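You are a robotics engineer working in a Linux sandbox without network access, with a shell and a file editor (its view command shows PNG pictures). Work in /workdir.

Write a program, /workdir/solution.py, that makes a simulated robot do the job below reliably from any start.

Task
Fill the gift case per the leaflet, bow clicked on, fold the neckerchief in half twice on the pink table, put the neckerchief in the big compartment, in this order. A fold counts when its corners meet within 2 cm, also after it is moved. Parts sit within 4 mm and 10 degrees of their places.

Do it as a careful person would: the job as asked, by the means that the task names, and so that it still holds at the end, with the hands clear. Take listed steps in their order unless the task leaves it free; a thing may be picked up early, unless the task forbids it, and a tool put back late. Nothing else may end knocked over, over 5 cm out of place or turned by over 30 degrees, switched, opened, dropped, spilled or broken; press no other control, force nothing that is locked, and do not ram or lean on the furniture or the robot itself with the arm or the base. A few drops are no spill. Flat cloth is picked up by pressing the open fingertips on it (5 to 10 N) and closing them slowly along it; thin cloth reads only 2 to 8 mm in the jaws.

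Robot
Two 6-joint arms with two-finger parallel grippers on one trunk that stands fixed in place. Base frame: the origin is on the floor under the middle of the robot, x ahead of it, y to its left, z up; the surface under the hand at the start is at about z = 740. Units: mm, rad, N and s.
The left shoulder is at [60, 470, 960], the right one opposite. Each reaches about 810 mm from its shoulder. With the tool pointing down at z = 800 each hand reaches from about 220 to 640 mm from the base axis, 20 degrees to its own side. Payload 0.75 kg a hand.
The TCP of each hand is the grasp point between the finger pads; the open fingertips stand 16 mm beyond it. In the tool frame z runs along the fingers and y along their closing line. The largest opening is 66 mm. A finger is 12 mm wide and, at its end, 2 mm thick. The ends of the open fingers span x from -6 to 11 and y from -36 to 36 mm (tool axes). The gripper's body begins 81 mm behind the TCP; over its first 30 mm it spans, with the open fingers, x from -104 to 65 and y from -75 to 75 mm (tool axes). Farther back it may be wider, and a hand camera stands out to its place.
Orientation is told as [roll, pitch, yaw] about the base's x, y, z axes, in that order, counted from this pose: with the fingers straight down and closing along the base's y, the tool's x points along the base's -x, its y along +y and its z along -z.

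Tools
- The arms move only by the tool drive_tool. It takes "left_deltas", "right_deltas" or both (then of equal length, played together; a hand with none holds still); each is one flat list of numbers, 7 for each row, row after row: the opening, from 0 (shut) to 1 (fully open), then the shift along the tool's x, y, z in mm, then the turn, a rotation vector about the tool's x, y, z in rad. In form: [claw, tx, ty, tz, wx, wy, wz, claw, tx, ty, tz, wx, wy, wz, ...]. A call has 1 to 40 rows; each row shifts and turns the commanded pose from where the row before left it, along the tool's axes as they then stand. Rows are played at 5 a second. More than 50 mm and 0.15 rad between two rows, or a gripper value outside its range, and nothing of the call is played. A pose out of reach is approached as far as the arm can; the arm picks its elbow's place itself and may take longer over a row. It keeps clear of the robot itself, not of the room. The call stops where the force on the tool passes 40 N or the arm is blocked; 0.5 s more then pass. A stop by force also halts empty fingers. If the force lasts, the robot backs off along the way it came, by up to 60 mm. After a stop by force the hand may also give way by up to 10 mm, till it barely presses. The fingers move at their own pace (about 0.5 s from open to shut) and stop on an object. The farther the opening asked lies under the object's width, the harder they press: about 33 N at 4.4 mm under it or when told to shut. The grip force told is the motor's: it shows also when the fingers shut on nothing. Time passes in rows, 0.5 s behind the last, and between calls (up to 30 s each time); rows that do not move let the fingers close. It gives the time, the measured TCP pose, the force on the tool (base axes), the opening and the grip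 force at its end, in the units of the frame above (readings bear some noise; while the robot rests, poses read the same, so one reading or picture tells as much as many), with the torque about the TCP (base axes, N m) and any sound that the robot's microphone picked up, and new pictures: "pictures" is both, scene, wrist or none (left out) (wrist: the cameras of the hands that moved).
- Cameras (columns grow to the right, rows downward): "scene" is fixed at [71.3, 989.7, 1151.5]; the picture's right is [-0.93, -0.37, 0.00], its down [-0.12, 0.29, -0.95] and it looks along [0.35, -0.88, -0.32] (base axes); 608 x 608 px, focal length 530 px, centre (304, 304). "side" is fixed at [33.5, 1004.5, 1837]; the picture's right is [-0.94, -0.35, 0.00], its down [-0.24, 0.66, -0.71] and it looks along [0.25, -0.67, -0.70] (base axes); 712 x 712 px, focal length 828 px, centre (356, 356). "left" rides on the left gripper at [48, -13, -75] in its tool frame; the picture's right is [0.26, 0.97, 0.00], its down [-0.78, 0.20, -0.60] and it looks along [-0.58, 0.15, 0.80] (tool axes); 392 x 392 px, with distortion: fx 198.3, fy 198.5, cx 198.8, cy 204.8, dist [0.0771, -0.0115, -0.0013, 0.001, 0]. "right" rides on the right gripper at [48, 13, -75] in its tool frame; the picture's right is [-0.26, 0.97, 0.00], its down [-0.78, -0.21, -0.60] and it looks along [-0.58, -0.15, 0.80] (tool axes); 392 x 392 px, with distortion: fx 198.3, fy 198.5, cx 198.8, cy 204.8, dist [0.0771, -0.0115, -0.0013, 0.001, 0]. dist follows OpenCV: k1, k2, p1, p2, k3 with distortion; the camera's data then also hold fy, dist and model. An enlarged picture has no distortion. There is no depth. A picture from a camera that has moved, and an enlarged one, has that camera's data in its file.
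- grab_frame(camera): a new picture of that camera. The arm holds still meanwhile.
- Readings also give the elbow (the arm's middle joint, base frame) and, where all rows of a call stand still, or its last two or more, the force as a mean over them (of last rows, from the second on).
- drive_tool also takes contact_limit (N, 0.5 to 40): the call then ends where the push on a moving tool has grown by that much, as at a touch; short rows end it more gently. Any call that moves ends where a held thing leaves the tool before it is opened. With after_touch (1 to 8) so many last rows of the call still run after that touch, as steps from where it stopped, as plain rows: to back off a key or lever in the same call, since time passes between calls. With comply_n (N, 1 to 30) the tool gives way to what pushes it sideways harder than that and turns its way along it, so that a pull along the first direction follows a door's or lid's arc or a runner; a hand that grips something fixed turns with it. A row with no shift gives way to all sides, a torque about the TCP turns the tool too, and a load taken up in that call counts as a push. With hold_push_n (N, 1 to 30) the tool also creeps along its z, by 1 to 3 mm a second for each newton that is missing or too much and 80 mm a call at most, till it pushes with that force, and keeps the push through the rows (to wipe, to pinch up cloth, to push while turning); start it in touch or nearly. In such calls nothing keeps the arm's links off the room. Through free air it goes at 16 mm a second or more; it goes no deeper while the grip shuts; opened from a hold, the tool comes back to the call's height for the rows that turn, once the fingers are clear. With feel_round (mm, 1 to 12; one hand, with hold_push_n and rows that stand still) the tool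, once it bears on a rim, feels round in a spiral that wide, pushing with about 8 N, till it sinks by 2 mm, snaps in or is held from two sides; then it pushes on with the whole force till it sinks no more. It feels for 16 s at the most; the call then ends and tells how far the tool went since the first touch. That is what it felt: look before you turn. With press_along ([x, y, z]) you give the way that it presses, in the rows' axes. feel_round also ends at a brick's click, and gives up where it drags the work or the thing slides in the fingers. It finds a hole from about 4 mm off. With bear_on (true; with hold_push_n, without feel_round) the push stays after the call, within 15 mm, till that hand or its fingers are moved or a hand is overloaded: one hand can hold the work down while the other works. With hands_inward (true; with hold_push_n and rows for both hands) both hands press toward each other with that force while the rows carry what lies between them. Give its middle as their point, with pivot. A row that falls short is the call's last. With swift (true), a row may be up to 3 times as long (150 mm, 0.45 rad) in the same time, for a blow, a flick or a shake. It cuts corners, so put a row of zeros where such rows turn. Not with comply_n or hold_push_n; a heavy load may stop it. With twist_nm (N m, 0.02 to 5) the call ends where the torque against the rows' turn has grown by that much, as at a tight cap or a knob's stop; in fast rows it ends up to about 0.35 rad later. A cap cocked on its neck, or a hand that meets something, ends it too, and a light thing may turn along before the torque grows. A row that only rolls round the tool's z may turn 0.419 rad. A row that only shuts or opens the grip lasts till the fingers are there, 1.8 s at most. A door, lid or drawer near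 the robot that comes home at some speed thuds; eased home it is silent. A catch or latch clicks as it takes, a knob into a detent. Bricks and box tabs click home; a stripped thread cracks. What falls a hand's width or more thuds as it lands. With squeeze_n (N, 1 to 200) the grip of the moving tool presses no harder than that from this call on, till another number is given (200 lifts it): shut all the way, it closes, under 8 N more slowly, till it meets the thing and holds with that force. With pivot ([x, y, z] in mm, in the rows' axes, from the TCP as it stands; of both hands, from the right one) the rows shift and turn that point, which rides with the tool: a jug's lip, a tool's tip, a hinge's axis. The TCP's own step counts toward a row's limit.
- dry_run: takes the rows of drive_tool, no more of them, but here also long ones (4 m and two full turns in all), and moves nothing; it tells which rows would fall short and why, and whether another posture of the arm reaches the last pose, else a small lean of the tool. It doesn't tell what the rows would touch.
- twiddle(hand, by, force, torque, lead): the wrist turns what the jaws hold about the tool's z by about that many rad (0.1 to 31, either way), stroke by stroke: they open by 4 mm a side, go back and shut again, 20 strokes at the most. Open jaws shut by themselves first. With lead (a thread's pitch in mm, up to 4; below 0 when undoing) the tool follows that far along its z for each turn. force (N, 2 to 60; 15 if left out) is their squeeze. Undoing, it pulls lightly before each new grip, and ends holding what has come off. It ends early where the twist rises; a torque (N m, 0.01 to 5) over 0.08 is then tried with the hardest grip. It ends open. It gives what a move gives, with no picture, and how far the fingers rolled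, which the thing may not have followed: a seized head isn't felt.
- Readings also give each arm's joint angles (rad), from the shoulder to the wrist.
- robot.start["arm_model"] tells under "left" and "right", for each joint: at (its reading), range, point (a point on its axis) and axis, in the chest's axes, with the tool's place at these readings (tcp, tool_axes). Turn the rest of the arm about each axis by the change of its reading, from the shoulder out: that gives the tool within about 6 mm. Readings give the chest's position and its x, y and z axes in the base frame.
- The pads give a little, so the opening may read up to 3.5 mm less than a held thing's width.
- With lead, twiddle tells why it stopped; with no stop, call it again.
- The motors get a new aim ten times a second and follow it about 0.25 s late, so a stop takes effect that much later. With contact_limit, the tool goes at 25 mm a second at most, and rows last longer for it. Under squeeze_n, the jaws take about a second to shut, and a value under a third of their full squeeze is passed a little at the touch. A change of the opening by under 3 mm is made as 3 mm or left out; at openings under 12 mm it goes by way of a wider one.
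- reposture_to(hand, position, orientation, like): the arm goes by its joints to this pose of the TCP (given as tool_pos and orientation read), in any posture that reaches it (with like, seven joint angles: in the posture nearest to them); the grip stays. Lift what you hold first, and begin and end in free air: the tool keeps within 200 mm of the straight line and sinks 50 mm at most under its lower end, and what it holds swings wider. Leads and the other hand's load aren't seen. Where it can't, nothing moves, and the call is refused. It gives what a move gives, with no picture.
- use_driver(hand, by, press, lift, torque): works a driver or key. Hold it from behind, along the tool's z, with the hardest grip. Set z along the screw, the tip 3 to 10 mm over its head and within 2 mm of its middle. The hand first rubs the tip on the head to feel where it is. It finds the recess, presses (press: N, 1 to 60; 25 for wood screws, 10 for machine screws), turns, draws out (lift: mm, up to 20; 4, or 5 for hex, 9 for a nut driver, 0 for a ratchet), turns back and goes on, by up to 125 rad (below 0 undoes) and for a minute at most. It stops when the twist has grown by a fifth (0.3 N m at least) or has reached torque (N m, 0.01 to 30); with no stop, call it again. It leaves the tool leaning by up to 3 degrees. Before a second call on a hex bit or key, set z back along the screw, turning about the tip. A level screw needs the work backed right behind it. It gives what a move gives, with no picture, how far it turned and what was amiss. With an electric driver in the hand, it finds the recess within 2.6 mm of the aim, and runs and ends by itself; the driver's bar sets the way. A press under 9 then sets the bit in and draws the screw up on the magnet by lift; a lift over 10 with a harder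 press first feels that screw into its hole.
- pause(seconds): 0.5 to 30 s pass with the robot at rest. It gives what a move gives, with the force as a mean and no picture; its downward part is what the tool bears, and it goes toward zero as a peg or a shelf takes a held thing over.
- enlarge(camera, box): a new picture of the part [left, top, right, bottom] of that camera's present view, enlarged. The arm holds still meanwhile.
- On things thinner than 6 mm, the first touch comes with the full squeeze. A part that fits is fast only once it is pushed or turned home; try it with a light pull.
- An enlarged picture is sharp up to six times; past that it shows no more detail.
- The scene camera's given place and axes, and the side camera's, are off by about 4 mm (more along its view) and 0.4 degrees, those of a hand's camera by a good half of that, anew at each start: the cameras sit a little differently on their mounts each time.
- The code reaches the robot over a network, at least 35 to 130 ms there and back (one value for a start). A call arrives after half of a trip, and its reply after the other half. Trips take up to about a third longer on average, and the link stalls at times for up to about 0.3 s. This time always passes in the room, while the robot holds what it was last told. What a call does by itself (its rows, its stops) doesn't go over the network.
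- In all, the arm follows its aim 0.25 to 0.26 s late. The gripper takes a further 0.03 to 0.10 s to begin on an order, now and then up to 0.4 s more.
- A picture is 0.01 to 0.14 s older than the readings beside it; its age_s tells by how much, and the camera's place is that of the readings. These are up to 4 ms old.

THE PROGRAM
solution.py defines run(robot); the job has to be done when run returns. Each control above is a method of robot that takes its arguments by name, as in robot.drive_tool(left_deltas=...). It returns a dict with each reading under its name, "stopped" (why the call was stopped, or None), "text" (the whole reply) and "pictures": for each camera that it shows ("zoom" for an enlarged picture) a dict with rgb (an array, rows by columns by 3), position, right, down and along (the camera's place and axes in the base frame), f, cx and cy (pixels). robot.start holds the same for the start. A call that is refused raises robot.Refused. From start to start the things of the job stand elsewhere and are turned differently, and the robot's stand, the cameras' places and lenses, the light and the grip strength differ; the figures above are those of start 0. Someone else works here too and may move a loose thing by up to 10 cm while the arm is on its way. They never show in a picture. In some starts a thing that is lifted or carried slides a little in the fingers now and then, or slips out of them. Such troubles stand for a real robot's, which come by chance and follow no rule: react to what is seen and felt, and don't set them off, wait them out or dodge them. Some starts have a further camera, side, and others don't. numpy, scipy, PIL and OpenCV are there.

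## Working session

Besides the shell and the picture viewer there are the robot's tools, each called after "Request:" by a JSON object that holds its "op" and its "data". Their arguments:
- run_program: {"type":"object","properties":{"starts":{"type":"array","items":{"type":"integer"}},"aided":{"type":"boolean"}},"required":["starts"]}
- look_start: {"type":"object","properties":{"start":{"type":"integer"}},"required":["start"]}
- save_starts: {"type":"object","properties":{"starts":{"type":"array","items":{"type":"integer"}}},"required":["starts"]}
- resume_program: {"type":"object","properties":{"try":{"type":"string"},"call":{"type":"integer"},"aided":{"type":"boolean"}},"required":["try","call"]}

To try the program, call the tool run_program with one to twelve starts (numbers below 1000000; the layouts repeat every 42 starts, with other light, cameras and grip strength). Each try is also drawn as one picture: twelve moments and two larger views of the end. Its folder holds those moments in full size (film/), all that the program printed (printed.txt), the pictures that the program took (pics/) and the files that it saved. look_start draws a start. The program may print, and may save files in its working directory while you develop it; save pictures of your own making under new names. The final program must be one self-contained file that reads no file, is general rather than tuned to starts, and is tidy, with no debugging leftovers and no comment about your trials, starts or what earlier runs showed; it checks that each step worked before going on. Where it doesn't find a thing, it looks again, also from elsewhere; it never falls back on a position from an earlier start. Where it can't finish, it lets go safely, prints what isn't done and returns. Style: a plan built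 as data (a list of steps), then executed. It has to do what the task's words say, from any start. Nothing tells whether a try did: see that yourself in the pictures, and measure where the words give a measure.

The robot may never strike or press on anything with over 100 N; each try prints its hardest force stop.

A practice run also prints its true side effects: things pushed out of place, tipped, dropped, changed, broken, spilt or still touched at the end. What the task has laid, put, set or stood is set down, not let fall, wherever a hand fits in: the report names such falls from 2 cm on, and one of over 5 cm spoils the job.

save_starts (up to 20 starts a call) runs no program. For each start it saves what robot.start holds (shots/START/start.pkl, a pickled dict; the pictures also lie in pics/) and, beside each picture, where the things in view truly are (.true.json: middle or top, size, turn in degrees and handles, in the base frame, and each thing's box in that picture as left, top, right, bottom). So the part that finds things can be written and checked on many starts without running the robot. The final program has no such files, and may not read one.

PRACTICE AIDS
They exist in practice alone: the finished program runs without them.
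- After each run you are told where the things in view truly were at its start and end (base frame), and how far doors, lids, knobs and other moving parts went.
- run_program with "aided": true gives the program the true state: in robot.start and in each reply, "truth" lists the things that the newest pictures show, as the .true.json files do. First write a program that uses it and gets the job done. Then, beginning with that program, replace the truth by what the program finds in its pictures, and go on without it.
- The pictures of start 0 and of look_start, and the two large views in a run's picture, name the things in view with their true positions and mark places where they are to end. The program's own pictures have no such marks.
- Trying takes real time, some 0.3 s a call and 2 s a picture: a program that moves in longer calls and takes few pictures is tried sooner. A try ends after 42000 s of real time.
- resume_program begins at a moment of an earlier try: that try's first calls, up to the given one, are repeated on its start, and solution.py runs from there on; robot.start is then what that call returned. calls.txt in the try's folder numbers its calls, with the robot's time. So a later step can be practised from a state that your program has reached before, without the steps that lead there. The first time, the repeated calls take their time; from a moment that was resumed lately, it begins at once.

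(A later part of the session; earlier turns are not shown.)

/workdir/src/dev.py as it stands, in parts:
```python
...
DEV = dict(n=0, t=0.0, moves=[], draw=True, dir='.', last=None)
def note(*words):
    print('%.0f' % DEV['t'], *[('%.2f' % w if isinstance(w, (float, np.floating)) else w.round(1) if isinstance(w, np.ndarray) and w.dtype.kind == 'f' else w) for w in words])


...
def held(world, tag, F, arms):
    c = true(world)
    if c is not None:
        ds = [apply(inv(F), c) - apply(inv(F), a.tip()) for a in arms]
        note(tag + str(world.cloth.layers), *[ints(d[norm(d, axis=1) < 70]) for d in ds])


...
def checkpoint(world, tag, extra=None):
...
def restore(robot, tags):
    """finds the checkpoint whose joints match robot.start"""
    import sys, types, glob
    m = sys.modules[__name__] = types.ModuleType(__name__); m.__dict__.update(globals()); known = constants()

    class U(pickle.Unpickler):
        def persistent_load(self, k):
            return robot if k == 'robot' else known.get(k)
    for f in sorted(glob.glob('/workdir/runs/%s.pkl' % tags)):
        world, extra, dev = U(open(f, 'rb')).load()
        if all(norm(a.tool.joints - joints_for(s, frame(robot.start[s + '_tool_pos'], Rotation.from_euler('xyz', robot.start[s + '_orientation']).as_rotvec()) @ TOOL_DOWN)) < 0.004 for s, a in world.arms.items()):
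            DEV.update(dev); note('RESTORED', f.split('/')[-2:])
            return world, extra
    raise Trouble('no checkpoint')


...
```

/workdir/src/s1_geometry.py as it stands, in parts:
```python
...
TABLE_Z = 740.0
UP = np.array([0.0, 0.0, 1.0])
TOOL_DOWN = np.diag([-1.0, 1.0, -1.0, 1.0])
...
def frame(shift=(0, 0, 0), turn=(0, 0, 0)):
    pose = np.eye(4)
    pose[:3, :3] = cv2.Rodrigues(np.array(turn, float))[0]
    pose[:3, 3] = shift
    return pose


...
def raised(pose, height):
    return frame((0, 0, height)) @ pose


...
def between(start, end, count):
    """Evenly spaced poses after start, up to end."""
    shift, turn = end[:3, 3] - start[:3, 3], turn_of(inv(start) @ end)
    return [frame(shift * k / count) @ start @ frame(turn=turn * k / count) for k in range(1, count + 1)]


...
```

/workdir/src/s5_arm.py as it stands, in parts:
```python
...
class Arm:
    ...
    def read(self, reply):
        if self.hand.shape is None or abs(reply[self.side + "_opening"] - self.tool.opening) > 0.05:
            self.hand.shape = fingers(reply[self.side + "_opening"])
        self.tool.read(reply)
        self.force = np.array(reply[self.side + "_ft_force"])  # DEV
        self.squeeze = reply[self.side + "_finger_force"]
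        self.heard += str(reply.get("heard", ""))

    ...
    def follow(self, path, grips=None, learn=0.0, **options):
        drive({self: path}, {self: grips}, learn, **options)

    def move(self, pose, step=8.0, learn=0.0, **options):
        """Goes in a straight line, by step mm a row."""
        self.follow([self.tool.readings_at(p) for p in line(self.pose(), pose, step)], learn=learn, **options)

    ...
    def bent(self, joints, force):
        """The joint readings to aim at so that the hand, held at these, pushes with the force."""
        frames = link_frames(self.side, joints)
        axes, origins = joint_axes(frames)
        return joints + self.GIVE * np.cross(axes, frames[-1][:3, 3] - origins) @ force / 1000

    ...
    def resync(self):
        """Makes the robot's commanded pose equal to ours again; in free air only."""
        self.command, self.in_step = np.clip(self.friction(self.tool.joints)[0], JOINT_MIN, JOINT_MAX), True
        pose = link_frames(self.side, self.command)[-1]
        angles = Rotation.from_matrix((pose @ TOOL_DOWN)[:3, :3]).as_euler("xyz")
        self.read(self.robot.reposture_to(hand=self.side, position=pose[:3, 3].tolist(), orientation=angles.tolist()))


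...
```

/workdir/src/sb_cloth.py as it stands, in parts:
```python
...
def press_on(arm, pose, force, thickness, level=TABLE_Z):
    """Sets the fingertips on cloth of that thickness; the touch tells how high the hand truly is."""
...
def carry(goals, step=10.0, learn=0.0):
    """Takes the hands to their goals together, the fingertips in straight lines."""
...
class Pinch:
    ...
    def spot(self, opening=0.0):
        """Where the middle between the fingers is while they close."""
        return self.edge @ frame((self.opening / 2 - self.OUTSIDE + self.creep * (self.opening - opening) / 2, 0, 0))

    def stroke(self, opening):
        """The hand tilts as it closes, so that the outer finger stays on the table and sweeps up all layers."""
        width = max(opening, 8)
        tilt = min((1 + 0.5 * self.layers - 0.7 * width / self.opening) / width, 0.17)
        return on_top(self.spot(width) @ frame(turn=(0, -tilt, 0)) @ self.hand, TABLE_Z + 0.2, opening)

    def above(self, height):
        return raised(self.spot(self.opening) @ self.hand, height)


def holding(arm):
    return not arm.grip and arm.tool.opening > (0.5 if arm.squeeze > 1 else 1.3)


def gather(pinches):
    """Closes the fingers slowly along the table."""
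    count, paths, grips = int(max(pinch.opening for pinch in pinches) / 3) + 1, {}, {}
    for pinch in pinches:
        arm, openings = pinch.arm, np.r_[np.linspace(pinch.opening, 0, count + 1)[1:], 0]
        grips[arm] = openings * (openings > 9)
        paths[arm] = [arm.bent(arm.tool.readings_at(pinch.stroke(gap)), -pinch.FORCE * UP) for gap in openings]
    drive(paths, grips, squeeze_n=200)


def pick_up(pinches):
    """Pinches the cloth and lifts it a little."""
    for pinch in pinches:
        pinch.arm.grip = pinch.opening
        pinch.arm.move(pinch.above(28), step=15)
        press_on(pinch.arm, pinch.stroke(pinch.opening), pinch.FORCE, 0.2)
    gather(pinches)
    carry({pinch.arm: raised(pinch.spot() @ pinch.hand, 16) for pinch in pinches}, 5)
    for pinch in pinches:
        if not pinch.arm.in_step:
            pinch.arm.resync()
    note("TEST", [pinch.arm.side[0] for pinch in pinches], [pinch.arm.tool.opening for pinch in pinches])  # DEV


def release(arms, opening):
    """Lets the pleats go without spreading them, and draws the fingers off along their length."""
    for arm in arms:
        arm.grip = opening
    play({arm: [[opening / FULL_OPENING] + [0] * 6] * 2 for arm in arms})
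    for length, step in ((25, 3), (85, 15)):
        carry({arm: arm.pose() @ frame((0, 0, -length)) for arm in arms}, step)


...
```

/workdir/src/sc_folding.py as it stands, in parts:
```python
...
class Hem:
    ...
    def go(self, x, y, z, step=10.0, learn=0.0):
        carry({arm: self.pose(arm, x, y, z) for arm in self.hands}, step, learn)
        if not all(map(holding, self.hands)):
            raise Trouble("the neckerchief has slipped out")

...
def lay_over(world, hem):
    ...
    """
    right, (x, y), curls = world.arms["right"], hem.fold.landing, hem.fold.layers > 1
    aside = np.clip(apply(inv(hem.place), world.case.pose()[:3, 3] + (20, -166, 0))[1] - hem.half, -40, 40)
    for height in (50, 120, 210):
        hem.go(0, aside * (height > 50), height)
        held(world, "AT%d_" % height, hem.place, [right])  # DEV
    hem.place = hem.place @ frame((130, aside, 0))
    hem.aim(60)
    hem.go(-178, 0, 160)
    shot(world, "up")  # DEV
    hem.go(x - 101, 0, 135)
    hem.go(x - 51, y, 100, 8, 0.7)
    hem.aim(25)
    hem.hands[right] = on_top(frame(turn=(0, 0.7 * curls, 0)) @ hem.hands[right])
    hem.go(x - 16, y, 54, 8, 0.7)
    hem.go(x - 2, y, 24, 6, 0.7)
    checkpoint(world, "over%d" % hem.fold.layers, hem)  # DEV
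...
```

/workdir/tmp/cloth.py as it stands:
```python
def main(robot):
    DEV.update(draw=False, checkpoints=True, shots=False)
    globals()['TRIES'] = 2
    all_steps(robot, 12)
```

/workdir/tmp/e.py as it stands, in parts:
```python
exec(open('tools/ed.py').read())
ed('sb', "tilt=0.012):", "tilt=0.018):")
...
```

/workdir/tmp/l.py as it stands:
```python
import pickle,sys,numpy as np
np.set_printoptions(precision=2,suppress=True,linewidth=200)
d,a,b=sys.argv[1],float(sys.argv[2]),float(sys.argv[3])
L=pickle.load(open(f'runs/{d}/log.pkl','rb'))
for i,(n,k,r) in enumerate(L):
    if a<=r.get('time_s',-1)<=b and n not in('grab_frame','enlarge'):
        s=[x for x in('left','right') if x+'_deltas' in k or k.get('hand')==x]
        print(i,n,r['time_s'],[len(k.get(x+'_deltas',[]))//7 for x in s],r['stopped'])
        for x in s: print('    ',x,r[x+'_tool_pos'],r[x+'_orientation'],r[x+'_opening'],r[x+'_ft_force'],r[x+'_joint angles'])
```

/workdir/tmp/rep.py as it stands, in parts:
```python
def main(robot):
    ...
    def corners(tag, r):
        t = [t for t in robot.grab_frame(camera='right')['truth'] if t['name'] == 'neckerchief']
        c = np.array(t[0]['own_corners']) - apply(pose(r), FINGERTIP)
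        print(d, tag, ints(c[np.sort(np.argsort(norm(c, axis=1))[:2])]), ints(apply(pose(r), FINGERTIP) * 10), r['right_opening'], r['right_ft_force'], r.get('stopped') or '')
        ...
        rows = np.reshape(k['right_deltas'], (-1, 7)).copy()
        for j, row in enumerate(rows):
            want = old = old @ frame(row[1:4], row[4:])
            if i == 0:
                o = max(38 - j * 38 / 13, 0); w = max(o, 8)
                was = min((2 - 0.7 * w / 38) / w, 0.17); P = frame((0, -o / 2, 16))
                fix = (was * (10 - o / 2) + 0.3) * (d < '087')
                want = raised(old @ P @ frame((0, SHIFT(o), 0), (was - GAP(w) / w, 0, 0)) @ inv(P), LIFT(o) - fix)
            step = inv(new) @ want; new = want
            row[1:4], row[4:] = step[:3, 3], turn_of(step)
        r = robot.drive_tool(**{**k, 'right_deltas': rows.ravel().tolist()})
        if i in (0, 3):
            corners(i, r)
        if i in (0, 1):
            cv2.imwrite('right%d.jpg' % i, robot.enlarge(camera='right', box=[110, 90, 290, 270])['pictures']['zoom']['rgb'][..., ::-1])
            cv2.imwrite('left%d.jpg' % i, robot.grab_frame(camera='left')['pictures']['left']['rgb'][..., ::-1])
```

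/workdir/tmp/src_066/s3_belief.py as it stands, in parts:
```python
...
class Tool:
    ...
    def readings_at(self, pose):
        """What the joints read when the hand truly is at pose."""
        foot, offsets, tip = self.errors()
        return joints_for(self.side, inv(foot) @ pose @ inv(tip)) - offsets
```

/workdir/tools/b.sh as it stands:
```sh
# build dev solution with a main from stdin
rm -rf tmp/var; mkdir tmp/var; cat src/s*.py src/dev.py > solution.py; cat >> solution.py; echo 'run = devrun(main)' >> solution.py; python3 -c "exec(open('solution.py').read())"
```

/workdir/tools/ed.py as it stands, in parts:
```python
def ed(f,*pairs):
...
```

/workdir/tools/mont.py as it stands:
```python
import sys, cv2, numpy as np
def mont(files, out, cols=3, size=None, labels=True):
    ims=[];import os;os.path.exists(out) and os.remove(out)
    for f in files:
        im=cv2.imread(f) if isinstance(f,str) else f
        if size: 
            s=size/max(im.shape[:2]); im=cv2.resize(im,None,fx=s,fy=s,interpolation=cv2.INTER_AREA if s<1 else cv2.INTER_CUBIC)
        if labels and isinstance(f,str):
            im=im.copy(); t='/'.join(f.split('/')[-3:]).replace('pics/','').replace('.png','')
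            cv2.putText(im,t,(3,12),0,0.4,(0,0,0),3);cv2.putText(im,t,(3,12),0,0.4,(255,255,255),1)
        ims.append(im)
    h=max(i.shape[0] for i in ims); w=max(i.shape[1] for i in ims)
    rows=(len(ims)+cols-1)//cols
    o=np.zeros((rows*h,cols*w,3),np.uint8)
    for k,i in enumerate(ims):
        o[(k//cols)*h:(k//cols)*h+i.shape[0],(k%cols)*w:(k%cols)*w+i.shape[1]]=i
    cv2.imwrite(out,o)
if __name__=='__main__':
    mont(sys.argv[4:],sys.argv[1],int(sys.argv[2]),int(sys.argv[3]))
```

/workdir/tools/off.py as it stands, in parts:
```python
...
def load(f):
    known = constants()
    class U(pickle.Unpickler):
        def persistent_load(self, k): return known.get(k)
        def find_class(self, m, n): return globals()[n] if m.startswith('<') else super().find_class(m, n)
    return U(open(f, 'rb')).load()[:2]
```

Request:
{"op": "resume_program", "data": {"try": "087_start29", "call": 147, "aided": true}}

```text
start 29: the program ran to its end; ended at 256 s after 6 calls; force stops 0; side effects: wg scarf is still touched; picture: runs/092_start29/film.png
truly, at the start (base frame, mm): long divider middle [415.0, 202.0, 765.0], turned 0.0 degrees; short divider middle [285.0, 333.0, 765.0], turned -90.0 degrees; short divider middle [285.0, 297.0, 765.0], turned -90.0 degrees; short divider middle [285.0, 261.0, 765.0], turned -90.0 degrees; greeting card middle [285.0, 369.0, 767.0], turned 0.0 degrees; soap box middle [407.0, 363.0, 779.0], turned 115.0 degrees; rose water bottle middle [611.0, 378.0, 785.0], turned 28.0 degrees; amber oil bottle middle [523.0, 457.0, 785.0], turned -127.0 degrees; incense box middle [437.0, 453.0, 779.0], turned 72.0 degrees; red bow middle [458.0, 249.0, 752.0], turned 161.0 degrees; neckerchief middle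 [398.0, -297.0, 740.0], its own corners [[257.0, -102.0, 740.0], [203.0, -438.0, 740.0], [539.0, -492.0, 740.0], [593.0, -156.0, 740.0]], 100% lying open; pink table top [580.0, -70.0, 740.0], turned -90.0 degrees; big compartment top [447.0, 45.0, 746.0], turned -90.0 degrees; gift case middle [415.0, 45.0, 765.0], turned -90.0 degrees
truly, at the end (base frame, mm): long divider middle [415.0, 202.0, 765.0], turned 0.0 degrees; short divider middle [285.0, 333.0, 765.0], turned -90.0 degrees; short divider middle [285.0, 297.0, 765.0], turned -90.0 degrees; short divider middle [285.0, 261.0, 765.0], turned -90.0 degrees; greeting card middle [285.0, 369.0, 767.0], turned 0.0 degrees; soap box middle [407.0, 363.0, 779.0], turned 115.0 degrees; rose water bottle middle [611.0, 378.0, 785.0], turned 28.0 degrees; amber oil bottle middle [523.0, 457.0, 785.0], turned -127.0 degrees; incense box middle [437.0, 453.0, 779.0], turned 72.0 degrees; red bow middle [458.0, 249.0, 752.0], turned 161.0 degrees; neckerchief middle [446.0, -188.0, 741.0], its own corners [[620.0, -211.0, 744.0], [324.0, -279.0, 744.0], [314.0, -287.0, 741.0], [624.0, -209.0, 740.0]], 45% lying open; pink table top [580.0, -70.0, 740.0], turned -90.0 degrees; big compartment top [427.0, 66.0, 746.0], turned -90.0 degrees; gift case middle [395.0, 66.0, 765.0], turned -90.0 degrees
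0 VARIANT 2
```

```bash
cd /workdir && ls tmp/var; cat runs/09[012]_*/out.txt | grep -v -e before -e real
```

```text
0
1
2
087_start29 0 [[-3,-9,1],[4,-18,1]] [3265,-2715,7406] 1.8 [-6.4, -3.5, 22.0] 
Traceback (most recent call last):
  File "solution.py", line 2152, in go
    main(rec)
    ~~~~^^^^^
  File "solution.py", line 2340, in main
    r = robot.drive_tool(**{**k, 'right_deltas': rows.ravel().tolist()})
  File "solution.py", line 2135, in call
    r = getattr(self.robot, name)(**k)
Refused: row 1 steps farther than a row can; nothing moved

087_start29 0 [[-4,-14,0],[-4,-17,-1]] [3306,-2707,7410] 1.8 [1.4, 2.4, 0.5] 
Traceback (most recent call last):
  File "solution.py", line 2152, in go
    main(rec)
    ~~~~^^^^^
  File "solution.py", line 2340, in main
    r = robot.drive_tool(**{**k, 'right_deltas': rows.ravel().tolist()})
  File "solution.py", line 2135, in call
    r = getattr(self.robot, name)(**k)
Refused: row 1 steps farther than a row can; nothing moved

087_start29 0 [[-3,-7,2],[-13,-15,-1]] [3271,-2716,7418] 1.8 [-6.0, -3.7, 24.4] 
Traceback (most recent call last):
  File "solution.py", line 2152, in go
    main(rec)
    ~~~~^^^^^
  File "solution.py", line 2340, in main
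    r = robot.drive_tool(**{**k, 'right_deltas': rows.ravel().tolist()})
  File "solution.py", line 2135, in call
    r = getattr(self.robot, name)(**k)
Refused: row 1 steps farther than a row can; nothing moved
```

```bash
cd /workdir && python3 - <<'E'
s=open('tmp/rep.py').read()
s=s.replace("            step = inv(new) @ want","                last = inv(old) @ want\n            elif i == 1:\n                want = old @ between(last, np.eye(4), len(rows))[j]\n            step = inv(new) @ want")
s=s.replace("if i in (0, 3):","if i in (0, 1, 3):").replace("        if i in (0, 1):","        if 0:")
open('tmp/rep.py','w').write(s)
E
(echo 'GAP = lambda w: np.interp(w, (8, 14, 20, 38), (0, 0.5, 1.4, 1.3)); LIFT = lambda o: 1.3 * (1 - o / 38); SHIFT = lambda o: 0'; cat tmp/rep.py) | sh tools/b.sh
```

```text
(no output)
```

Request:
{"op": "resume_program", "data": {"try": "087_start29", "call": 147, "aided": true}}

```text
start 29: the program ran to its end; ended at 262 s after 8 calls; force stops 0; side effects: wg scarf is still touched; picture: runs/093_start29/film.png
truly, at the start (base frame, mm): long divider middle [415.0, 202.0, 765.0], turned 0.0 degrees; short divider middle [285.0, 333.0, 765.0], turned -90.0 degrees; short divider middle [285.0, 297.0, 765.0], turned -90.0 degrees; short divider middle [285.0, 261.0, 765.0], turned -90.0 degrees; greeting card middle [285.0, 369.0, 767.0], turned 0.0 degrees; soap box middle [407.0, 363.0, 779.0], turned 115.0 degrees; rose water bottle middle [611.0, 378.0, 785.0], turned 28.0 degrees; amber oil bottle middle [523.0, 457.0, 785.0], turned -127.0 degrees; incense box middle [437.0, 453.0, 779.0], turned 72.0 degrees; red bow middle [458.0, 249.0, 752.0], turned 161.0 degrees; neckerchief middle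 [398.0, -297.0, 740.0], its own corners [[257.0, -102.0, 740.0], [203.0, -438.0, 740.0], [539.0, -492.0, 740.0], [593.0, -156.0, 740.0]], 100% lying open; pink table top [580.0, -70.0, 740.0], turned -90.0 degrees; big compartment top [447.0, 45.0, 746.0], turned -90.0 degrees; gift case middle [415.0, 45.0, 765.0], turned -90.0 degrees
truly, at the end (base frame, mm): long divider middle [415.0, 202.0, 765.0], turned 0.0 degrees; short divider middle [285.0, 333.0, 765.0], turned -90.0 degrees; short divider middle [285.0, 297.0, 765.0], turned -90.0 degrees; short divider middle [285.0, 261.0, 765.0], turned -90.0 degrees; greeting card middle [285.0, 369.0, 767.0], turned 0.0 degrees; soap box middle [407.0, 363.0, 779.0], turned 115.0 degrees; rose water bottle middle [611.0, 378.0, 785.0], turned 28.0 degrees; amber oil bottle middle [523.0, 457.0, 785.0], turned -127.0 degrees; incense box middle [437.0, 453.0, 779.0], turned 72.0 degrees; red bow middle [458.0, 249.0, 752.0], turned 161.0 degrees; neckerchief middle [398.0, -173.0, 777.0], its own corners [[540.0, -244.0, 745.0], [319.0, -242.0, 859.0], [268.0, -237.0, 833.0], [542.0, -242.0, 740.0]], 37% lying open; pink table top [580.0, -70.0, 740.0], turned -90.0 degrees; big compartment top [427.0, 66.0, 746.0], turned -90.0 degrees; gift case middle [395.0, 66.0, 765.0], turned -90.0 degrees
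```

Request:
{"op": "resume_program", "data": {"try": "080_start11", "call": 179, "aided": true}}

```text
start 11: the program ran to its end; ended at 311 s after 8 calls; force stops 0; side effects: wg scarf is still touched; picture: runs/094_start11/film.png
truly, at the start (base frame, mm): long divider middle [415.0, 202.0, 765.0], turned 0.0 degrees; short divider middle [285.0, 333.0, 765.0], turned -90.0 degrees; short divider middle [285.0, 297.0, 765.0], turned -90.0 degrees; short divider middle [285.0, 261.0, 765.0], turned -90.0 degrees; greeting card middle [285.0, 369.0, 767.0], turned 0.0 degrees; soap box middle [551.0, 257.0, 779.0], turned 176.0 degrees; rose water bottle middle [300.0, 423.0, 785.0], turned -16.0 degrees; amber oil bottle middle [443.0, 290.0, 785.0], turned -166.0 degrees; incense box middle [514.0, 453.0, 779.0], turned 153.0 degrees; red bow middle [519.0, 362.0, 752.0], turned -11.0 degrees; neckerchief middle [414.0, -343.0, 740.0], its own corners [[303.0, -130.0, 740.0], [201.0, -454.0, 740.0], [525.0, -556.0, 740.0], [627.0, -232.0, 740.0]], 100% lying open; pink table top [580.0, -70.0, 740.0], turned -90.0 degrees; big compartment top [447.0, 45.0, 746.0], turned -90.0 degrees; gift case middle [415.0, 45.0, 765.0], turned -90.0 degrees; gift case leaflet middle [750.0, 93.0, 873.0], turned -73.0 degrees
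truly, at the end (base frame, mm): long divider middle [415.0, 202.0, 765.0], turned 0.0 degrees; short divider middle [285.0, 333.0, 765.0], turned -90.0 degrees; short divider middle [285.0, 297.0, 765.0], turned -90.0 degrees; short divider middle [285.0, 261.0, 765.0], turned -90.0 degrees; greeting card middle [285.0, 369.0, 767.0], turned 0.0 degrees; soap box middle [551.0, 257.0, 779.0], turned 176.0 degrees; rose water bottle middle [300.0, 423.0, 785.0], turned -16.0 degrees; amber oil bottle middle [443.0, 290.0, 785.0], turned -166.0 degrees; incense box middle [514.0, 453.0, 779.0], turned 153.0 degrees; red bow middle [519.0, 362.0, 752.0], turned -11.0 degrees; neckerchief middle [397.0, -173.0, 776.0], its own corners [[543.0, -226.0, 740.0], [313.0, -245.0, 865.0], [256.0, -214.0, 812.0], [549.0, -216.0, 740.0]], 39% lying open; pink table top [580.0, -70.0, 740.0], turned -90.0 degrees; big compartment top [426.0, 66.0, 746.0], turned -90.0 degrees; gift case middle [395.0, 66.0, 765.0], turned -90.0 degrees
```

Request:
{"op": "resume_program", "data": {"try": "080_start16", "call": 142, "aided": true}}

```text
start 16: the program ran to its end; ended at 259 s after 8 calls; force stops 0; side effects: wg scarf is still touched; picture: runs/095_start16/film.png
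truly, at the start (base frame, mm): long divider middle [415.0, 202.0, 765.0], turned 0.0 degrees; short divider middle [285.0, 333.0, 765.0], turned -90.0 degrees; short divider middle [285.0, 297.0, 765.0], turned -90.0 degrees; short divider middle [285.0, 261.0, 765.0], turned -90.0 degrees; greeting card middle [285.0, 369.0, 767.0], turned 0.0 degrees; soap box middle [508.0, 410.0, 779.0], turned 126.0 degrees; rose water bottle middle [402.0, 344.0, 785.0], turned 85.0 degrees; amber oil bottle middle [355.0, 276.0, 785.0], turned -100.0 degrees; incense box middle [328.0, 470.0, 779.0], turned -150.0 degrees; red bow middle [488.0, 261.0, 752.0], turned -70.0 degrees; neckerchief middle [410.0, -336.0, 740.0], its own corners [[236.0, -170.0, 740.0], [244.0, -510.0, 740.0], [584.0, -502.0, 740.0], [576.0, -162.0, 740.0]], 100% lying open; pink table top [580.0, -70.0, 740.0], turned -90.0 degrees; big compartment top [447.0, 45.0, 746.0], turned -90.0 degrees; gift case middle [415.0, 45.0, 765.0], turned -90.0 degrees
truly, at the end (base frame, mm): long divider middle [415.0, 202.0, 765.0], turned 0.0 degrees; short divider middle [285.0, 333.0, 765.0], turned -90.0 degrees; short divider middle [285.0, 297.0, 765.0], turned -90.0 degrees; short divider middle [285.0, 261.0, 765.0], turned -90.0 degrees; greeting card middle [285.0, 369.0, 767.0], turned 0.0 degrees; soap box middle [508.0, 410.0, 779.0], turned 126.0 degrees; rose water bottle middle [402.0, 344.0, 785.0], turned 85.0 degrees; amber oil bottle middle [355.0, 276.0, 785.0], turned -100.0 degrees; incense box middle [328.0, 470.0, 779.0], turned -150.0 degrees; red bow middle [488.0, 261.0, 752.0], turned -70.0 degrees; neckerchief middle [396.0, -171.0, 776.0], its own corners [[543.0, -230.0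, 747.0], [319.0, -252.0, 860.0], [248.0, -223.0, 797.0], [549.0, -228.0, 740.0]], 39% lying open; pink table top [580.0, -70.0, 740.0], turned -90.0 degrees; big compartment top [427.0, 66.0, 746.0], turned -90.0 degrees; gift case middle [396.0, 66.0, 765.0], turned -90.0 degrees
```

```bash
cd /workdir; cat runs/09[345]_*/out.txt | grep -v -e before -e real | head -20
```

```text
087_start29 0 [[-3,-8,1],[-12,-15,0]] [3266,-2715,7406] 1.8 [-6.7, -3.7, 21.7] 
087_start29 1 [[-3,-9,1],[-15,-14,-5]] [3266,-2726,7458] 1.8 [-0.4, 0.3, -3.5] 
087_start29 3 [[-4,-9,1],[-56,-4,-25]] [3227,-2329,8569] 1.8 [0.2, -1.3, -1.6] 
080_start11 0 [[-11,-15,-2],[1,-11,-3]] [3228,-2615,7427] 1.7 [-2.6, -1.2, 4.5] 
080_start11 1 [[-11,-14,-3],[-9,-8,-6]] [3243,-2625,7485] 1.6 [-0.6, -1.0, -3.0] 
080_start11 3 [[-6,-17,8],[-61,11,-41]] [3190,-2282,8574] 1.6 [0.5, 0.7, -2.5] 
080_start16 0 [[-4,-19,3],[0,-21,-1]] [3286,-2727,7422] 1.8 [-2.7, -1.8, 2.8] 
080_start16 1 [[-3,-19,2],[-6,-16,-2]] [3286,-2729,7482] 1.8 [-0.2, 1.8, -3.1] 
080_start16 3 [[-2,-20,1],[-72,6,-59]] [3208,-2317,8587] 1.8 [-0.2, 0.8, -3.0] 
```

```bash
cd /workdir && python3 - <<'E'
s=open('tmp/rep.py').read()
s=s.replace("        r = robot.drive_tool(**{**k, 'right","""        if LEFT and i == 0:
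            r = robot.drive_tool(left_deltas=k.pop('left_deltas'), squeeze_n=200)
            up = (Rotation.from_euler('xyz', r['left_orientation']).as_matrix() @ TOOL_DOWN[:3, :3]).T @ LEFT
            r = robot.drive_tool(left_deltas=[0, *up / 6, 0, 0, 0] * 6)
            corners('left up', r)
            cv2.imwrite('right.jpg', robot.enlarge(camera='right', box=[110, 60, 290, 240])['pictures']['zoom']['rgb'][..., ::-1])
        if LEFT and i == 1:
            k['left_deltas'][1:4] = np.subtract(k['left_deltas'][1:4], up).tolist()
        r = robot.drive_tool(**{**k, 'right""")
open('tmp/rep.py','w').write(s)
E
(echo 'V = variant(); LEFT = [None, (0, -6, 35)][V]; GAP = [lambda w: np.interp(w, (8, 14, 20, 38), (3.2, 3.5, 2.5, 1.3)), lambda w: min(2 - 0.7 * w / 38, 0.17 * w)][V]; LIFT = lambda o: 0.6 * V * (1 - o / 38); SHIFT = lambda o: 0'; cat tmp/rep.py) | sh tools/b.sh; rm -rf tmp/var/*
```

```text
0 VARIANT 0
```

Request:
{"op": "resume_program", "data": {"try": "087_start29", "call": 147, "aided": true}}

```text
start 29: the program ran to its end; ended at 262 s after 8 calls; force stops 0; side effects: wg scarf is still touched; picture: runs/096_start29/film.png
truly, at the start (base frame, mm): long divider middle [415.0, 202.0, 765.0], turned 0.0 degrees; short divider middle [285.0, 333.0, 765.0], turned -90.0 degrees; short divider middle [285.0, 297.0, 765.0], turned -90.0 degrees; short divider middle [285.0, 261.0, 765.0], turned -90.0 degrees; greeting card middle [285.0, 369.0, 767.0], turned 0.0 degrees; soap box middle [407.0, 363.0, 779.0], turned 115.0 degrees; rose water bottle middle [611.0, 378.0, 785.0], turned 28.0 degrees; amber oil bottle middle [523.0, 457.0, 785.0], turned -127.0 degrees; incense box middle [437.0, 453.0, 779.0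], turned 72.0 degrees; red bow middle [458.0, 249.0, 752.0], turned 161.0 degrees; neckerchief middle [398.0, -297.0, 740.0], its own corners [[257.0, -102.0, 740.0], [203.0, -438.0, 740.0], [539.0, -492.0, 740.0], [593.0, -156.0, 740.0]], 100% lying open; pink table top [580.0, -70.0, 740.0], turned -90.0 degrees; big compartment top [447.0, 45.0, 746.0], turned -90.0 degrees; gift case middle [415.0, 45.0, 765.0], turned -90.0 degrees
truly, at the end (base frame, mm): long divider middle [415.0, 202.0, 765.0], turned 0.0 degrees; short divider middle [285.0, 333.0, 765.0], turned -90.0 degrees; short divider middle [285.0, 297.0, 765.0], turned -90.0 degrees; short divider middle [285.0, 261.0, 765.0], turned -90.0 degrees; greeting card middle [285.0, 369.0, 767.0], turned 0.0 degrees; soap box middle [407.0, 363.0, 779.0], turned 115.0 degrees; rose water bottle middle [611.0, 378.0, 785.0], turned 28.0 degrees; amber oil bottle middle [523.0, 457.0, 785.0], turned -127.0 degrees; incense box middle [437.0, 453.0, 779.0], turned 72.0 degrees; red bow middle [458.0, 249.0, 752.0], turned 161.0 degrees; neckerchief middle [399.0, -171.0, 780.0], its own corners [[538.0, -242.0, 745.0], [327.0, -239.0, 867.0], [282.0, -240.0, 837.0], [541.0, -240.0, 740.0]], 37% lying open; pink table top [580.0, -70.0, 740.0], turned -90.0 degrees; big compartment top [427.0, 66.0, 746.0], turned -90.0 degrees; gift case middle [395.0, 66.0, 765.0], turned -90.0 degrees
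0 VARIANT 0
```

Request:
{"op": "resume_program", "data": {"try": "087_start29", "call": 147, "aided": true}}

```text
start 29: the program ran to its end; ended at 268 s after 12 calls; force stops 0; side effects: wg scarf is still touched; picture: runs/097_start29/film.png
truly, at the start (base frame, mm): long divider middle [415.0, 202.0, 765.0], turned 0.0 degrees; short divider middle [285.0, 333.0, 765.0], turned -90.0 degrees; short divider middle [285.0, 297.0, 765.0], turned -90.0 degrees; short divider middle [285.0, 261.0, 765.0], turned -90.0 degrees; greeting card middle [285.0, 369.0, 767.0], turned 0.0 degrees; soap box middle [407.0, 363.0, 779.0], turned 115.0 degrees; rose water bottle middle [611.0, 378.0, 785.0], turned 28.0 degrees; amber oil bottle middle [523.0, 457.0, 785.0], turned -127.0 degrees; incense box middle [437.0, 453.0, 779.0], turned 72.0 degrees; red bow middle [458.0, 249.0, 752.0], turned 161.0 degrees; neckerchief middle [398.0, -297.0, 740.0], its own corners [[257.0, -102.0, 740.0], [203.0, -438.0, 740.0], [539.0, -492.0, 740.0], [593.0, -156.0, 740.0]], 100% lying open; pink table top [580.0, -70.0, 740.0], turned -90.0 degrees; big compartment top [447.0, 45.0, 746.0], turned -90.0 degrees; gift case middle [415.0, 45.0, 765.0], turned -90.0 degrees
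truly, at the end (base frame, mm): long divider middle [415.0, 202.0, 765.0], turned 0.0 degrees; short divider middle [285.0, 333.0, 765.0], turned -90.0 degrees; short divider middle [285.0, 297.0, 765.0], turned -90.0 degrees; short divider middle [285.0, 261.0, 765.0], turned -90.0 degrees; greeting card middle [285.0, 369.0, 767.0], turned 0.0 degrees; soap box middle [407.0, 363.0, 779.0], turned 115.0 degrees; rose water bottle middle [611.0, 378.0, 785.0], turned 28.0 degrees; amber oil bottle middle [523.0, 457.0, 785.0], turned -127.0 degrees; incense box middle [437.0, 453.0, 779.0], turned 72.0 degrees; red bow middle [458.0, 249.0, 752.0], turned 161.0 degrees; neckerchief middle [393.0, -173.0, 780.0], its own corners [[537.0, -233.0, 745.0], [326.0, -243.0, 879.0], [326.0, -247.0, 861.0], [537.0, -235.0, 740.0]], 34% lying open; pink table top [580.0, -70.0, 740.0], turned -90.0 degrees; big compartment top [427.0, 66.0, 746.0], turned -90.0 degrees; gift case middle [395.0, 66.0, 765.0], turned -90.0 degrees
0 VARIANT 1
```

```bash
cd /workdir; cat runs/09[67]_*/out.txt | grep -v -e real | head -20
```

```text
087_start29 before [[-2,-24,3],[-5,-22,0]] [3226,-2725,7402] 37.8 [0.5, 0.8, 13.3] 
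087_start29 0 [[-6,-11,0],[0,-17,-1]] [3305,-2701,7409] 1.8 [1.3, 2.7, 3.5] 
087_start29 1 [[-3,-9,2],[-12,-18,-13]] [3340,-2688,7620] 1.8 [-2.3, -1.4, 0.0] 
087_start29 3 [[-3,-9,2],[-50,-10,-28]] [3299,-2299,8649] 1.8 [0.2, -1.5, -1.5] 
087_start29 before [[-2,-24,3],[-5,-22,0]] [3226,-2725,7402] 37.8 [0.5, 0.8, 13.3] 
087_start29 left up [[6,-11,24],[-2,-19,0]] [3225,-2724,7402] 37.8 [-0.3, -0.3, 17.1] 
087_start29 0 [[-4,-11,23],[2,-15,5]] [3297,-2687,7401] 1.8 [-2.6, -1.9, 13.6] 
087_start29 1 [[1,-11,22],[4,-15,4]] [3294,-2707,7536] 1.8 [-3.0, -1.7, 0.9] 
087_start29 3 [[3,-11,22],[3,-15,4]] [3227,-2323,8568] 1.8 [-0.6, -0.2, -3.0] 
```

```bash
cd /workdir && python3 - <<'E'
s=open('tmp/rep.py').read()
s=s.replace("        if LEFT and i == 0:","""        if SLOW and i == 0:
            both = {'right_deltas': rows, 'left_deltas': np.reshape(k['left_deltas'], (-1, 7))}
            def slow(rs, n):
                return [v for row in rs for v in [*row] + [row[0], 0, 0, 0, 0, 0, 0] * n]
            r = robot.drive_tool(**{s: slow(v[:10], SLOW[0]) for s, v in both.items()}, squeeze_n=200); corners('w12', r)
            cv2.imwrite('right.jpg', robot.enlarge(camera='right', box=[130, 110, 270, 250])['pictures']['zoom']['rgb'][..., ::-1])
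            r = robot.drive_tool(**{s: slow(v[10:], SLOW[0]) for s, v in both.items()}, squeeze_n=SLOW[1]); corners('shut', r)
            r = robot.drive_tool(**{s: [0] * 7 for s, v in both.items()}, squeeze_n=200)
            continue
        if LEFT and i == 0:""")
open('tmp/rep.py','w').write(s)
E
(echo 'SLOW = (2, 3); LEFT = None; GAP = lambda w: min(2 - 0.7 * w / 38, 0.17 * w); LIFT = lambda o: 0.6 * (1 - o / 38); SHIFT = lambda o: 0'; cat tmp/rep.py) | sh tools/b.sh; rm -rf tmp/var/*
```

```text
(no output)
```

Request:
{"op": "resume_program", "data": {"try": "087_start29", "call": 147, "aided": true}}

```text
start 29: the program ran to its end; ended at 270 s after 12 calls; force stops 0; side effects: wg scarf is still touched; picture: runs/098_start29/film.png
truly, at the start (base frame, mm): long divider middle [415.0, 202.0, 765.0], turned 0.0 degrees; short divider middle [285.0, 333.0, 765.0], turned -90.0 degrees; short divider middle [285.0, 297.0, 765.0], turned -90.0 degrees; short divider middle [285.0, 261.0, 765.0], turned -90.0 degrees; greeting card middle [285.0, 369.0, 767.0], turned 0.0 degrees; soap box middle [407.0, 363.0, 779.0], turned 115.0 degrees; rose water bottle middle [611.0, 378.0, 785.0], turned 28.0 degrees; amber oil bottle middle [523.0, 457.0, 785.0], turned -127.0 degrees; incense box middle [437.0, 453.0, 779.0], turned 72.0 degrees; red bow middle [458.0, 249.0, 752.0], turned 161.0 degrees; neckerchief middle [398.0, -297.0, 740.0], its own corners [[257.0, -102.0, 740.0], [203.0, -438.0, 740.0], [539.0, -492.0, 740.0], [593.0, -156.0, 740.0]], 100% lying open; pink table top [580.0, -70.0, 740.0], turned -90.0 degrees; big compartment top [447.0, 45.0, 746.0], turned -90.0 degrees; gift case middle [415.0, 45.0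, 765.0], turned -90.0 degrees
truly, at the end (base frame, mm): long divider middle [415.0, 202.0, 765.0], turned 0.0 degrees; short divider middle [285.0, 333.0, 765.0], turned -90.0 degrees; short divider middle [285.0, 297.0, 765.0], turned -90.0 degrees; short divider middle [285.0, 261.0, 765.0], turned -90.0 degrees; greeting card middle [285.0, 369.0, 767.0], turned 0.0 degrees; soap box middle [407.0, 363.0, 779.0], turned 115.0 degrees; rose water bottle middle [611.0, 378.0, 785.0], turned 28.0 degrees; amber oil bottle middle [523.0, 457.0, 785.0], turned -127.0 degrees; incense box middle [437.0, 453.0, 779.0], turned 72.0 degrees; red bow middle [458.0, 249.0, 752.0], turned 161.0 degrees; neckerchief middle [405.0, -184.0, 774.0], its own corners [[545.0, -266.0, 745.0], [317.0, -245.0, 860.0], [278.0, -240.0, 830.0], [547.0, -265.0, 740.0]], 39% lying open; pink table top [580.0, -70.0, 740.0], turned -90.0 degrees; big compartment top [427.0, 66.0, 746.0], turned -90.0 degrees; gift case middle [395.0, 66.0, 765.0], turned -90.0 degrees
```

```bash
cd /workdir && cat runs/098_*/out.txt | grep -v -e real | head -20; python3 tools/mont.py tmp/m.png 2 392 runs/09[78]_*/right.jpg
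```

```text
087_start29 before [[-2,-24,3],[-5,-22,0]] [3226,-2725,7402] 37.8 [0.5, 0.8, 13.3] 
087_start29 w12 [[-7,-19,2],[-2,-17,0]] [3294,-2705,7401] 11.5 [-0.2, 0.7, 1.7] 
087_start29 shut [[-7,-12,2],[0,-16,0]] [3303,-2697,7400] 1.8 [-1.9, -1.6, 16.9] 
087_start29 1 [[-6,-12,3],[-10,-15,-13]] [3303,-2699,7531] 1.4 [-2.6, -2.2, 1.0] 
087_start29 3 [[-6,-13,3],[-45,-8,-27]] [3231,-2321,8569] 1.4 [0.3, -0.5, -2.3] 
```

View /workdir/tmp/m.png

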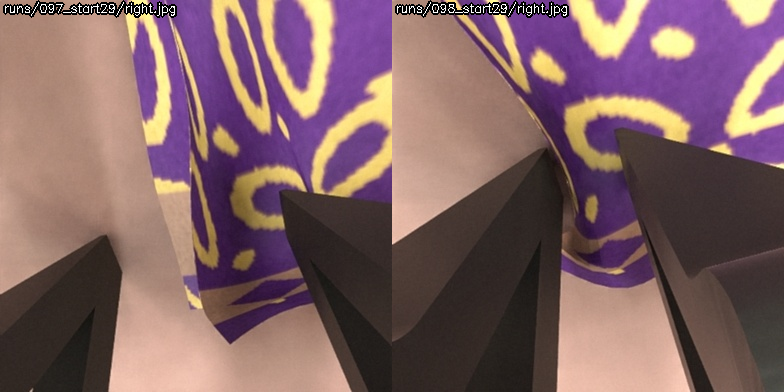

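```bash
cd /workdir && python3 tmp/l.py 087_start27 145 165 | cut -c1-110; python3 - <<'E'
import cv2,numpy as np
d='runs/087_start27/pics/'
ims=[cv2.imread(d+f) for f in ('109_right.png','110_left.png','125_right.png','127_right.png')]
cv2.imwrite('tmp/m.png',np.hstack(ims))
E
grep -h -m1 -A12 "TEST" runs/0[678]*/out.txt | grep -E "TEST|REL1" | cut -d' ' -f2- | awk '/TEST/{t=t" "$0} /REL1/{print t, $3,$6; t=""}' | grep -E "[ [](0\.[4-9]|1\.[0-4])[],]" | sed "s/TEST//g; s/'//g" | cut -c1-120
```

```text
93 drive_tool 148.1 [9, 9] None
     left [433.7, -97.1, 819.6] [-0.045, -0.513, -1.384] 0.7 [-5.7, 6.2, 0.4] [0.911, 1.133, 0.0, 0.571, 0.316
     right [479.3, -404.6, 808.2] [0.024, 0.046, -1.503] 1.9 [-4.5, -0.3, 0.1] [0.134, 0.469, 0.0, 1.799, 0.05
94 drive_tool 150.2 [7, 7] None
     left [449.7, -91.1, 787.3] [-0.009, -0.559, -1.398] 0.7 [-0.1, -1.1, 1.5] [0.885, 1.152, 0.0, 0.658, 0.35
     right [492.2, -400.0, 778.9] [0.021, 0.052, -1.499] 1.9 [-3.9, -0.6, 1.3] [0.138, 0.569, 0.0, 1.744, 0.07
95 drive_tool 151.4 [3, 3] None
     left [453.3, -91.9, 771.1] [0.026, -0.6, -1.405] 0.7 [5.4, -7.5, -2.3] [0.885, 1.148, 0.0, 0.735, 0.389, 
     right [493.7, -404.7, 759.0] [0.014, 0.04, -1.508] 1.9 [-3.2, 0.2, 0.9] [0.131, 0.618, 0.0, 1.735, 0.056,
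96 drive_tool 157.3 [2, 2] None
     left [453.8, -91.3, 770.3] [0.024, -0.599, -1.396] 7.4 [2.6, -2.9, -1.4] [0.885, 1.148, 0.0, 0.738, 0.384
     right [495.8, -404.5, 758.3] [0.023, 0.04, -1.508] 7.4 [-1.7, 0.3, 1.1] [0.131, 0.62, 0.0, 1.733, 0.056, 
97 drive_tool 159.9 [10, 10] None
     left [450.1, -80.5, 794.9] [0.028, -0.602, -1.396] 7.4 [6.0, -5.4, -1.6] [0.878, 1.044, 0.0, 0.869, 0.4, 
     right [495.8, -404.6, 782.9] [0.019, 0.042, -1.503] 7.4 [0.3, 0.1, -2.9] [0.131, 0.567, 0.0, 1.728, 0.056
98 drive_tool 162.0 [7, 7] None
     left [438.5, -37.7, 869.8] [0.044, -0.611, -1.405] 7.4 [3.1, -4.2, -1.3] [0.846, 0.752, 0.0, 1.176, 0.424
     right [495.9, -404.2, 867.0] [0.012, 0.046, -1.498] 7.4 [0.1, -0.1, -2.2] [0.129, 0.412, 0.0, 1.66, 0.051
  [r, l] [1.8, 0.0]  [l] [1.8]  [r, l] [1.7, 0.0]  [l] [1.4]  [r, l] [1.8, 0.0]  [l] [1.8]  [r, l] [1.6, 1.6] 22 [[5,-13
  [r, l] [1.7, 1.4] 13 [[-2,-9,9],[3,4,8]]
  [r, l] [1.8, 1.2] 15 [[-3,-13,7],[1,6,0]]
  [r, l] [1.4, 1.6] 11 [[-3,-3,8],[-1,5,10]]
  [r, l] [1.7, 1.4] 15 [[4,-8,12],[-1,5,4]]
  [r, l] [1.7, 1.2] 8 [[0,4,0],[2,7,4]]
  [r, l] [1.8, 0.7]  [r, l] [1.7, 1.7] 10 [[-5,-1,7],[3,8,6]]
  [r, l] [0.0, 1.0]  [r] [1.8] 16 [[-8,-5,13],[-6,9,7]]
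  [r, l] [1.6, 0.8] 16 [[0,-7,14],[1,7,2]]
  [r, l] [2.1, 2.4]  [r, l] [1.9, 2.1]  [r, l] [0.8, 0.0]  [r, l] [1.8, 1.8]  [r, l] [0.6, 1.8]  [r] [1.9] 276 [[-275,2,
  [r, l] [1.8, 1.0] 13 [[5,-10,7],[-1,2,7]]
  [r, l] [1.3, 1.8] 12 [[1,-4,4],[3,9,8]]
  [r, l] [2.0, 1.4] 14 [[-5,-12,5],[-4,1,5]]
  [r, l] [1.8, 1.3] 7 [[0,1,4],[4,5,1]]
  [r, l] [1.6, 1.4] 9 [[2,-4,1],[3,4,7]]
  [r, l] [1.9, 0.7] 54 [[-46,-20,17],[-10,-10,5]]
```

View /workdir/tmp/m.png

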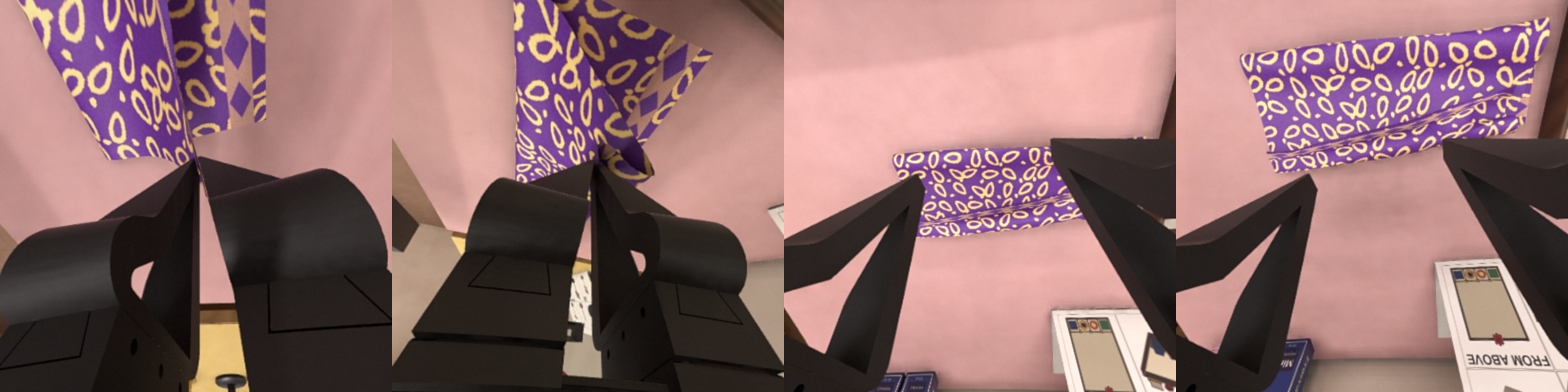

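```bash
cd /workdir && cat > tools/crop.py <<'E'
import cv2,numpy as np,json,sys
d='runs/%s/pics/'%sys.argv[1]; P=np.array(eval(sys.argv[2]),float); R=float(sys.argv[3]); ims=[]
for f in sys.argv[4:]:
    im=cv2.imread(d+f+'.png')
    if 'side' in f or 'scene' in f:
        j=json.load(open(d+'000_'+f.split('_')[1]+'.json')); j=j.get('camera',j) if isinstance(j.get('camera'),dict) else j
        q=P-j['position']; z=q@j['along']; u=(j['cx']+j['f']*(q@j['right'])/z,j['cy']+j['f']*(q@j['down'])/z); w=int(2*R*j['f']/z)
        im=cv2.getRectSubPix(im,(w,w),u)
    ims.append(cv2.resize(im,(330,330),interpolation=cv2.INTER_CUBIC))
ims+=[ims[0]*0]*(-len(ims)%4 if len(ims)>4 else 0)
cv2.imwrite('tmp/m.png',np.vstack([np.hstack(ims[i:i+4]) for i in range(0,len(ims),4)]))
E
python3 tools/crop.py 087_start27 400,-250,800 260 098_side 103_side 111_side 121_side 101_right 102_left;  python3 tmp/l.py 087_start27 130 146 | cut -c1-60 | grep -v drive
```

```text
     left [311.2, -162.3, 816.3] [-0.056, -0.492, -1.316] 0.
     right [374.4, -465.3, 802.5] [0.021, 0.033, -1.442] 1.9
     left [303.6, -124.2, 884.4] [-0.063, -0.494, -1.312] 0.
     right [367.1, -425.7, 871.1] [0.017, 0.056, -1.44] 1.9 
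     left [302.1, -123.4, 980.6] [-0.059, -0.506, -1.33] 0.7
     right [368.7, -424.3, 961.4] [0.021, 0.059, -1.423] 1.9
     left [274.1, -124.2, 926.2] [-0.059, -0.499, -1.333] 0.
     right [334.5, -426.8, 914.2] [0.021, 0.058, -1.443] 1.9
     left [341.2, -110.9, 899.3] [-0.059, -0.501, -1.333] 0.
     right [398.4, -414.8, 888.0] [0.017, 0.057, -1.443] 1.9
     left [393.1, -104.6, 866.2] [-0.048, -0.505, -1.332] 0.
     right [447.5, -408.5, 853.6] [0.014, 0.056, -1.448] 1.9
```

View /workdir/tmp/m.png

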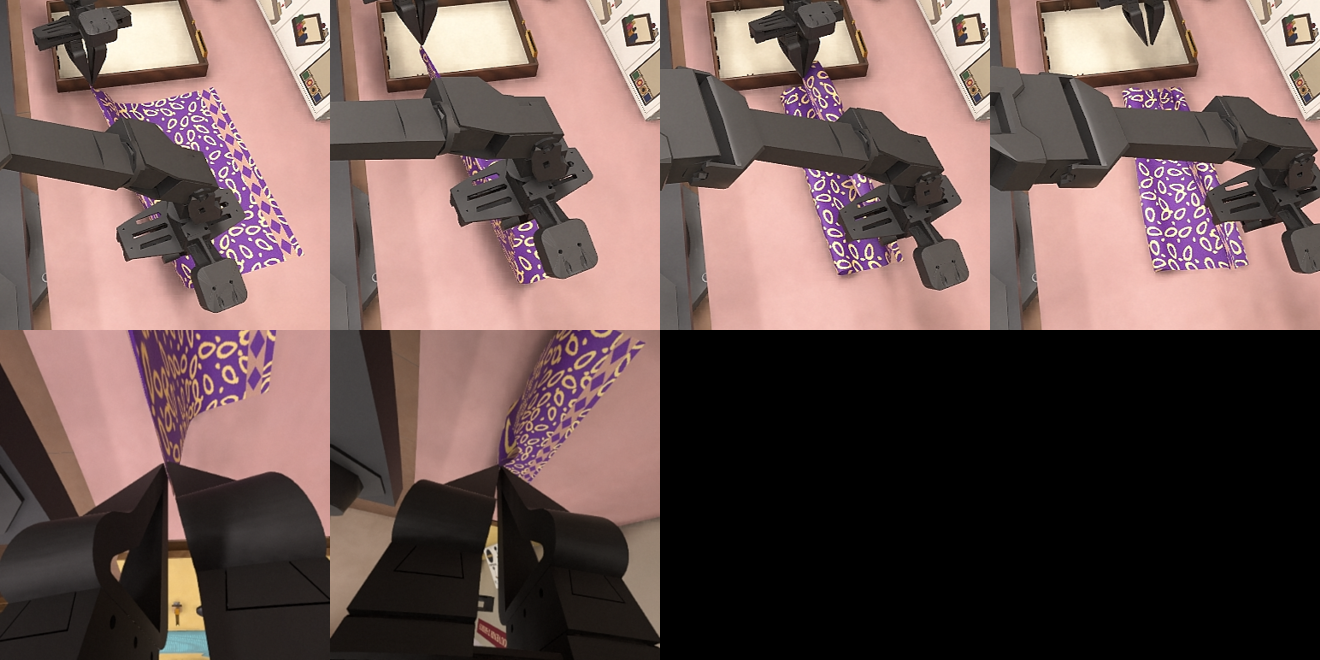

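```bash
cd /workdir && cp -r src tmp/src_087 && python3 - <<'E'
exec(open('tools/ed.py').read())
ed('sb',('def gather(pinches):','def release('),'''def pick_up(pinches):
    """Pinches the cloth and lifts it a little, the last hand first: that raises the edge for the other one."""
    for pinch in pinches:
        pinch.arm.grip = pinch.opening
        pinch.arm.move(pinch.above(28), step=15)
        press_on(pinch.arm, pinch.stroke(pinch.opening), pinch.FORCE, 0.2)
    checkpoint(DEV["world"], "press%d" % pinches[0].layers, pinches)  # DEV
    for pinch in pinches[::-1]:
        pinch.gather()
        carry({pinch.arm: pinch.spot() @ frame((0, -4 * max(pinch.arm.sign, 0), 26)) @ pinch.hand}, 5)
        held(DEV["world"], "UP" + pinch.arm.side[0], pinch.edge, [pinches[0].arm])  # DEV
        if not pinch.arm.in_step:
            pinch.arm.resync()
    note("TEST", [pinch.arm.side[0] for pinch in pinches], [pinch.arm.tool.opening for pinch in pinches])  # DEV


''','''        return raised(self.spot(self.opening) @ self.hand, height)
''','''        return raised(self.spot(self.opening) @ self.hand, height)

    def gather(self):
        """Closes the fingers slowly along the table."""
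        openings = np.r_[np.linspace(self.opening, 0, int(self.opening / 3) + 2)[1:], 0]
        path = [self.arm.bent(self.arm.tool.readings_at(self.stroke(gap)), -self.FORCE * UP) for gap in openings]
        self.arm.follow(path, openings * (openings > 9), squeeze_n=200)
''','self.hand, TABLE_Z + 0.2, opening)','self.hand, TABLE_Z + 0.2, width)')
ed('sc','hem.go(-178, 0, 160)','hem.go(-176, 0, 174)')
E
cat tools/ed.py; grep -n "def release" src/sb_cloth.py; cat tmp/cloth.py | sh tools/b.sh
```

```text
def ed(f,*pairs):
    import glob
    f=glob.glob(f'src/{f}*')[0];s=open(f).read()
    for a,b in zip(pairs[::2],pairs[1::2]):
        if isinstance(a,tuple):
            assert s.count(a[0])==1,(s.count(a[0]),a[0]);i=s.index(a[0]);j=s.index(a[1],i+1) if a[1] else len(s);s=s[:i]+b+s[j:]
        else:
            assert s.count(a)==1,(s.count(a),a);s=s.replace(a,b)
    open(f,'w').write(s)
155:def release(arms, opening):
```

```bash
cd /workdir && sed -i "s/DEV.update(dev); note('RESTORED'/DEV.update(dev, world=world); note('RESTORED'/" src/dev.py && cat tmp/cloth.py | sh tools/b.sh
```

```text
(no output)
```

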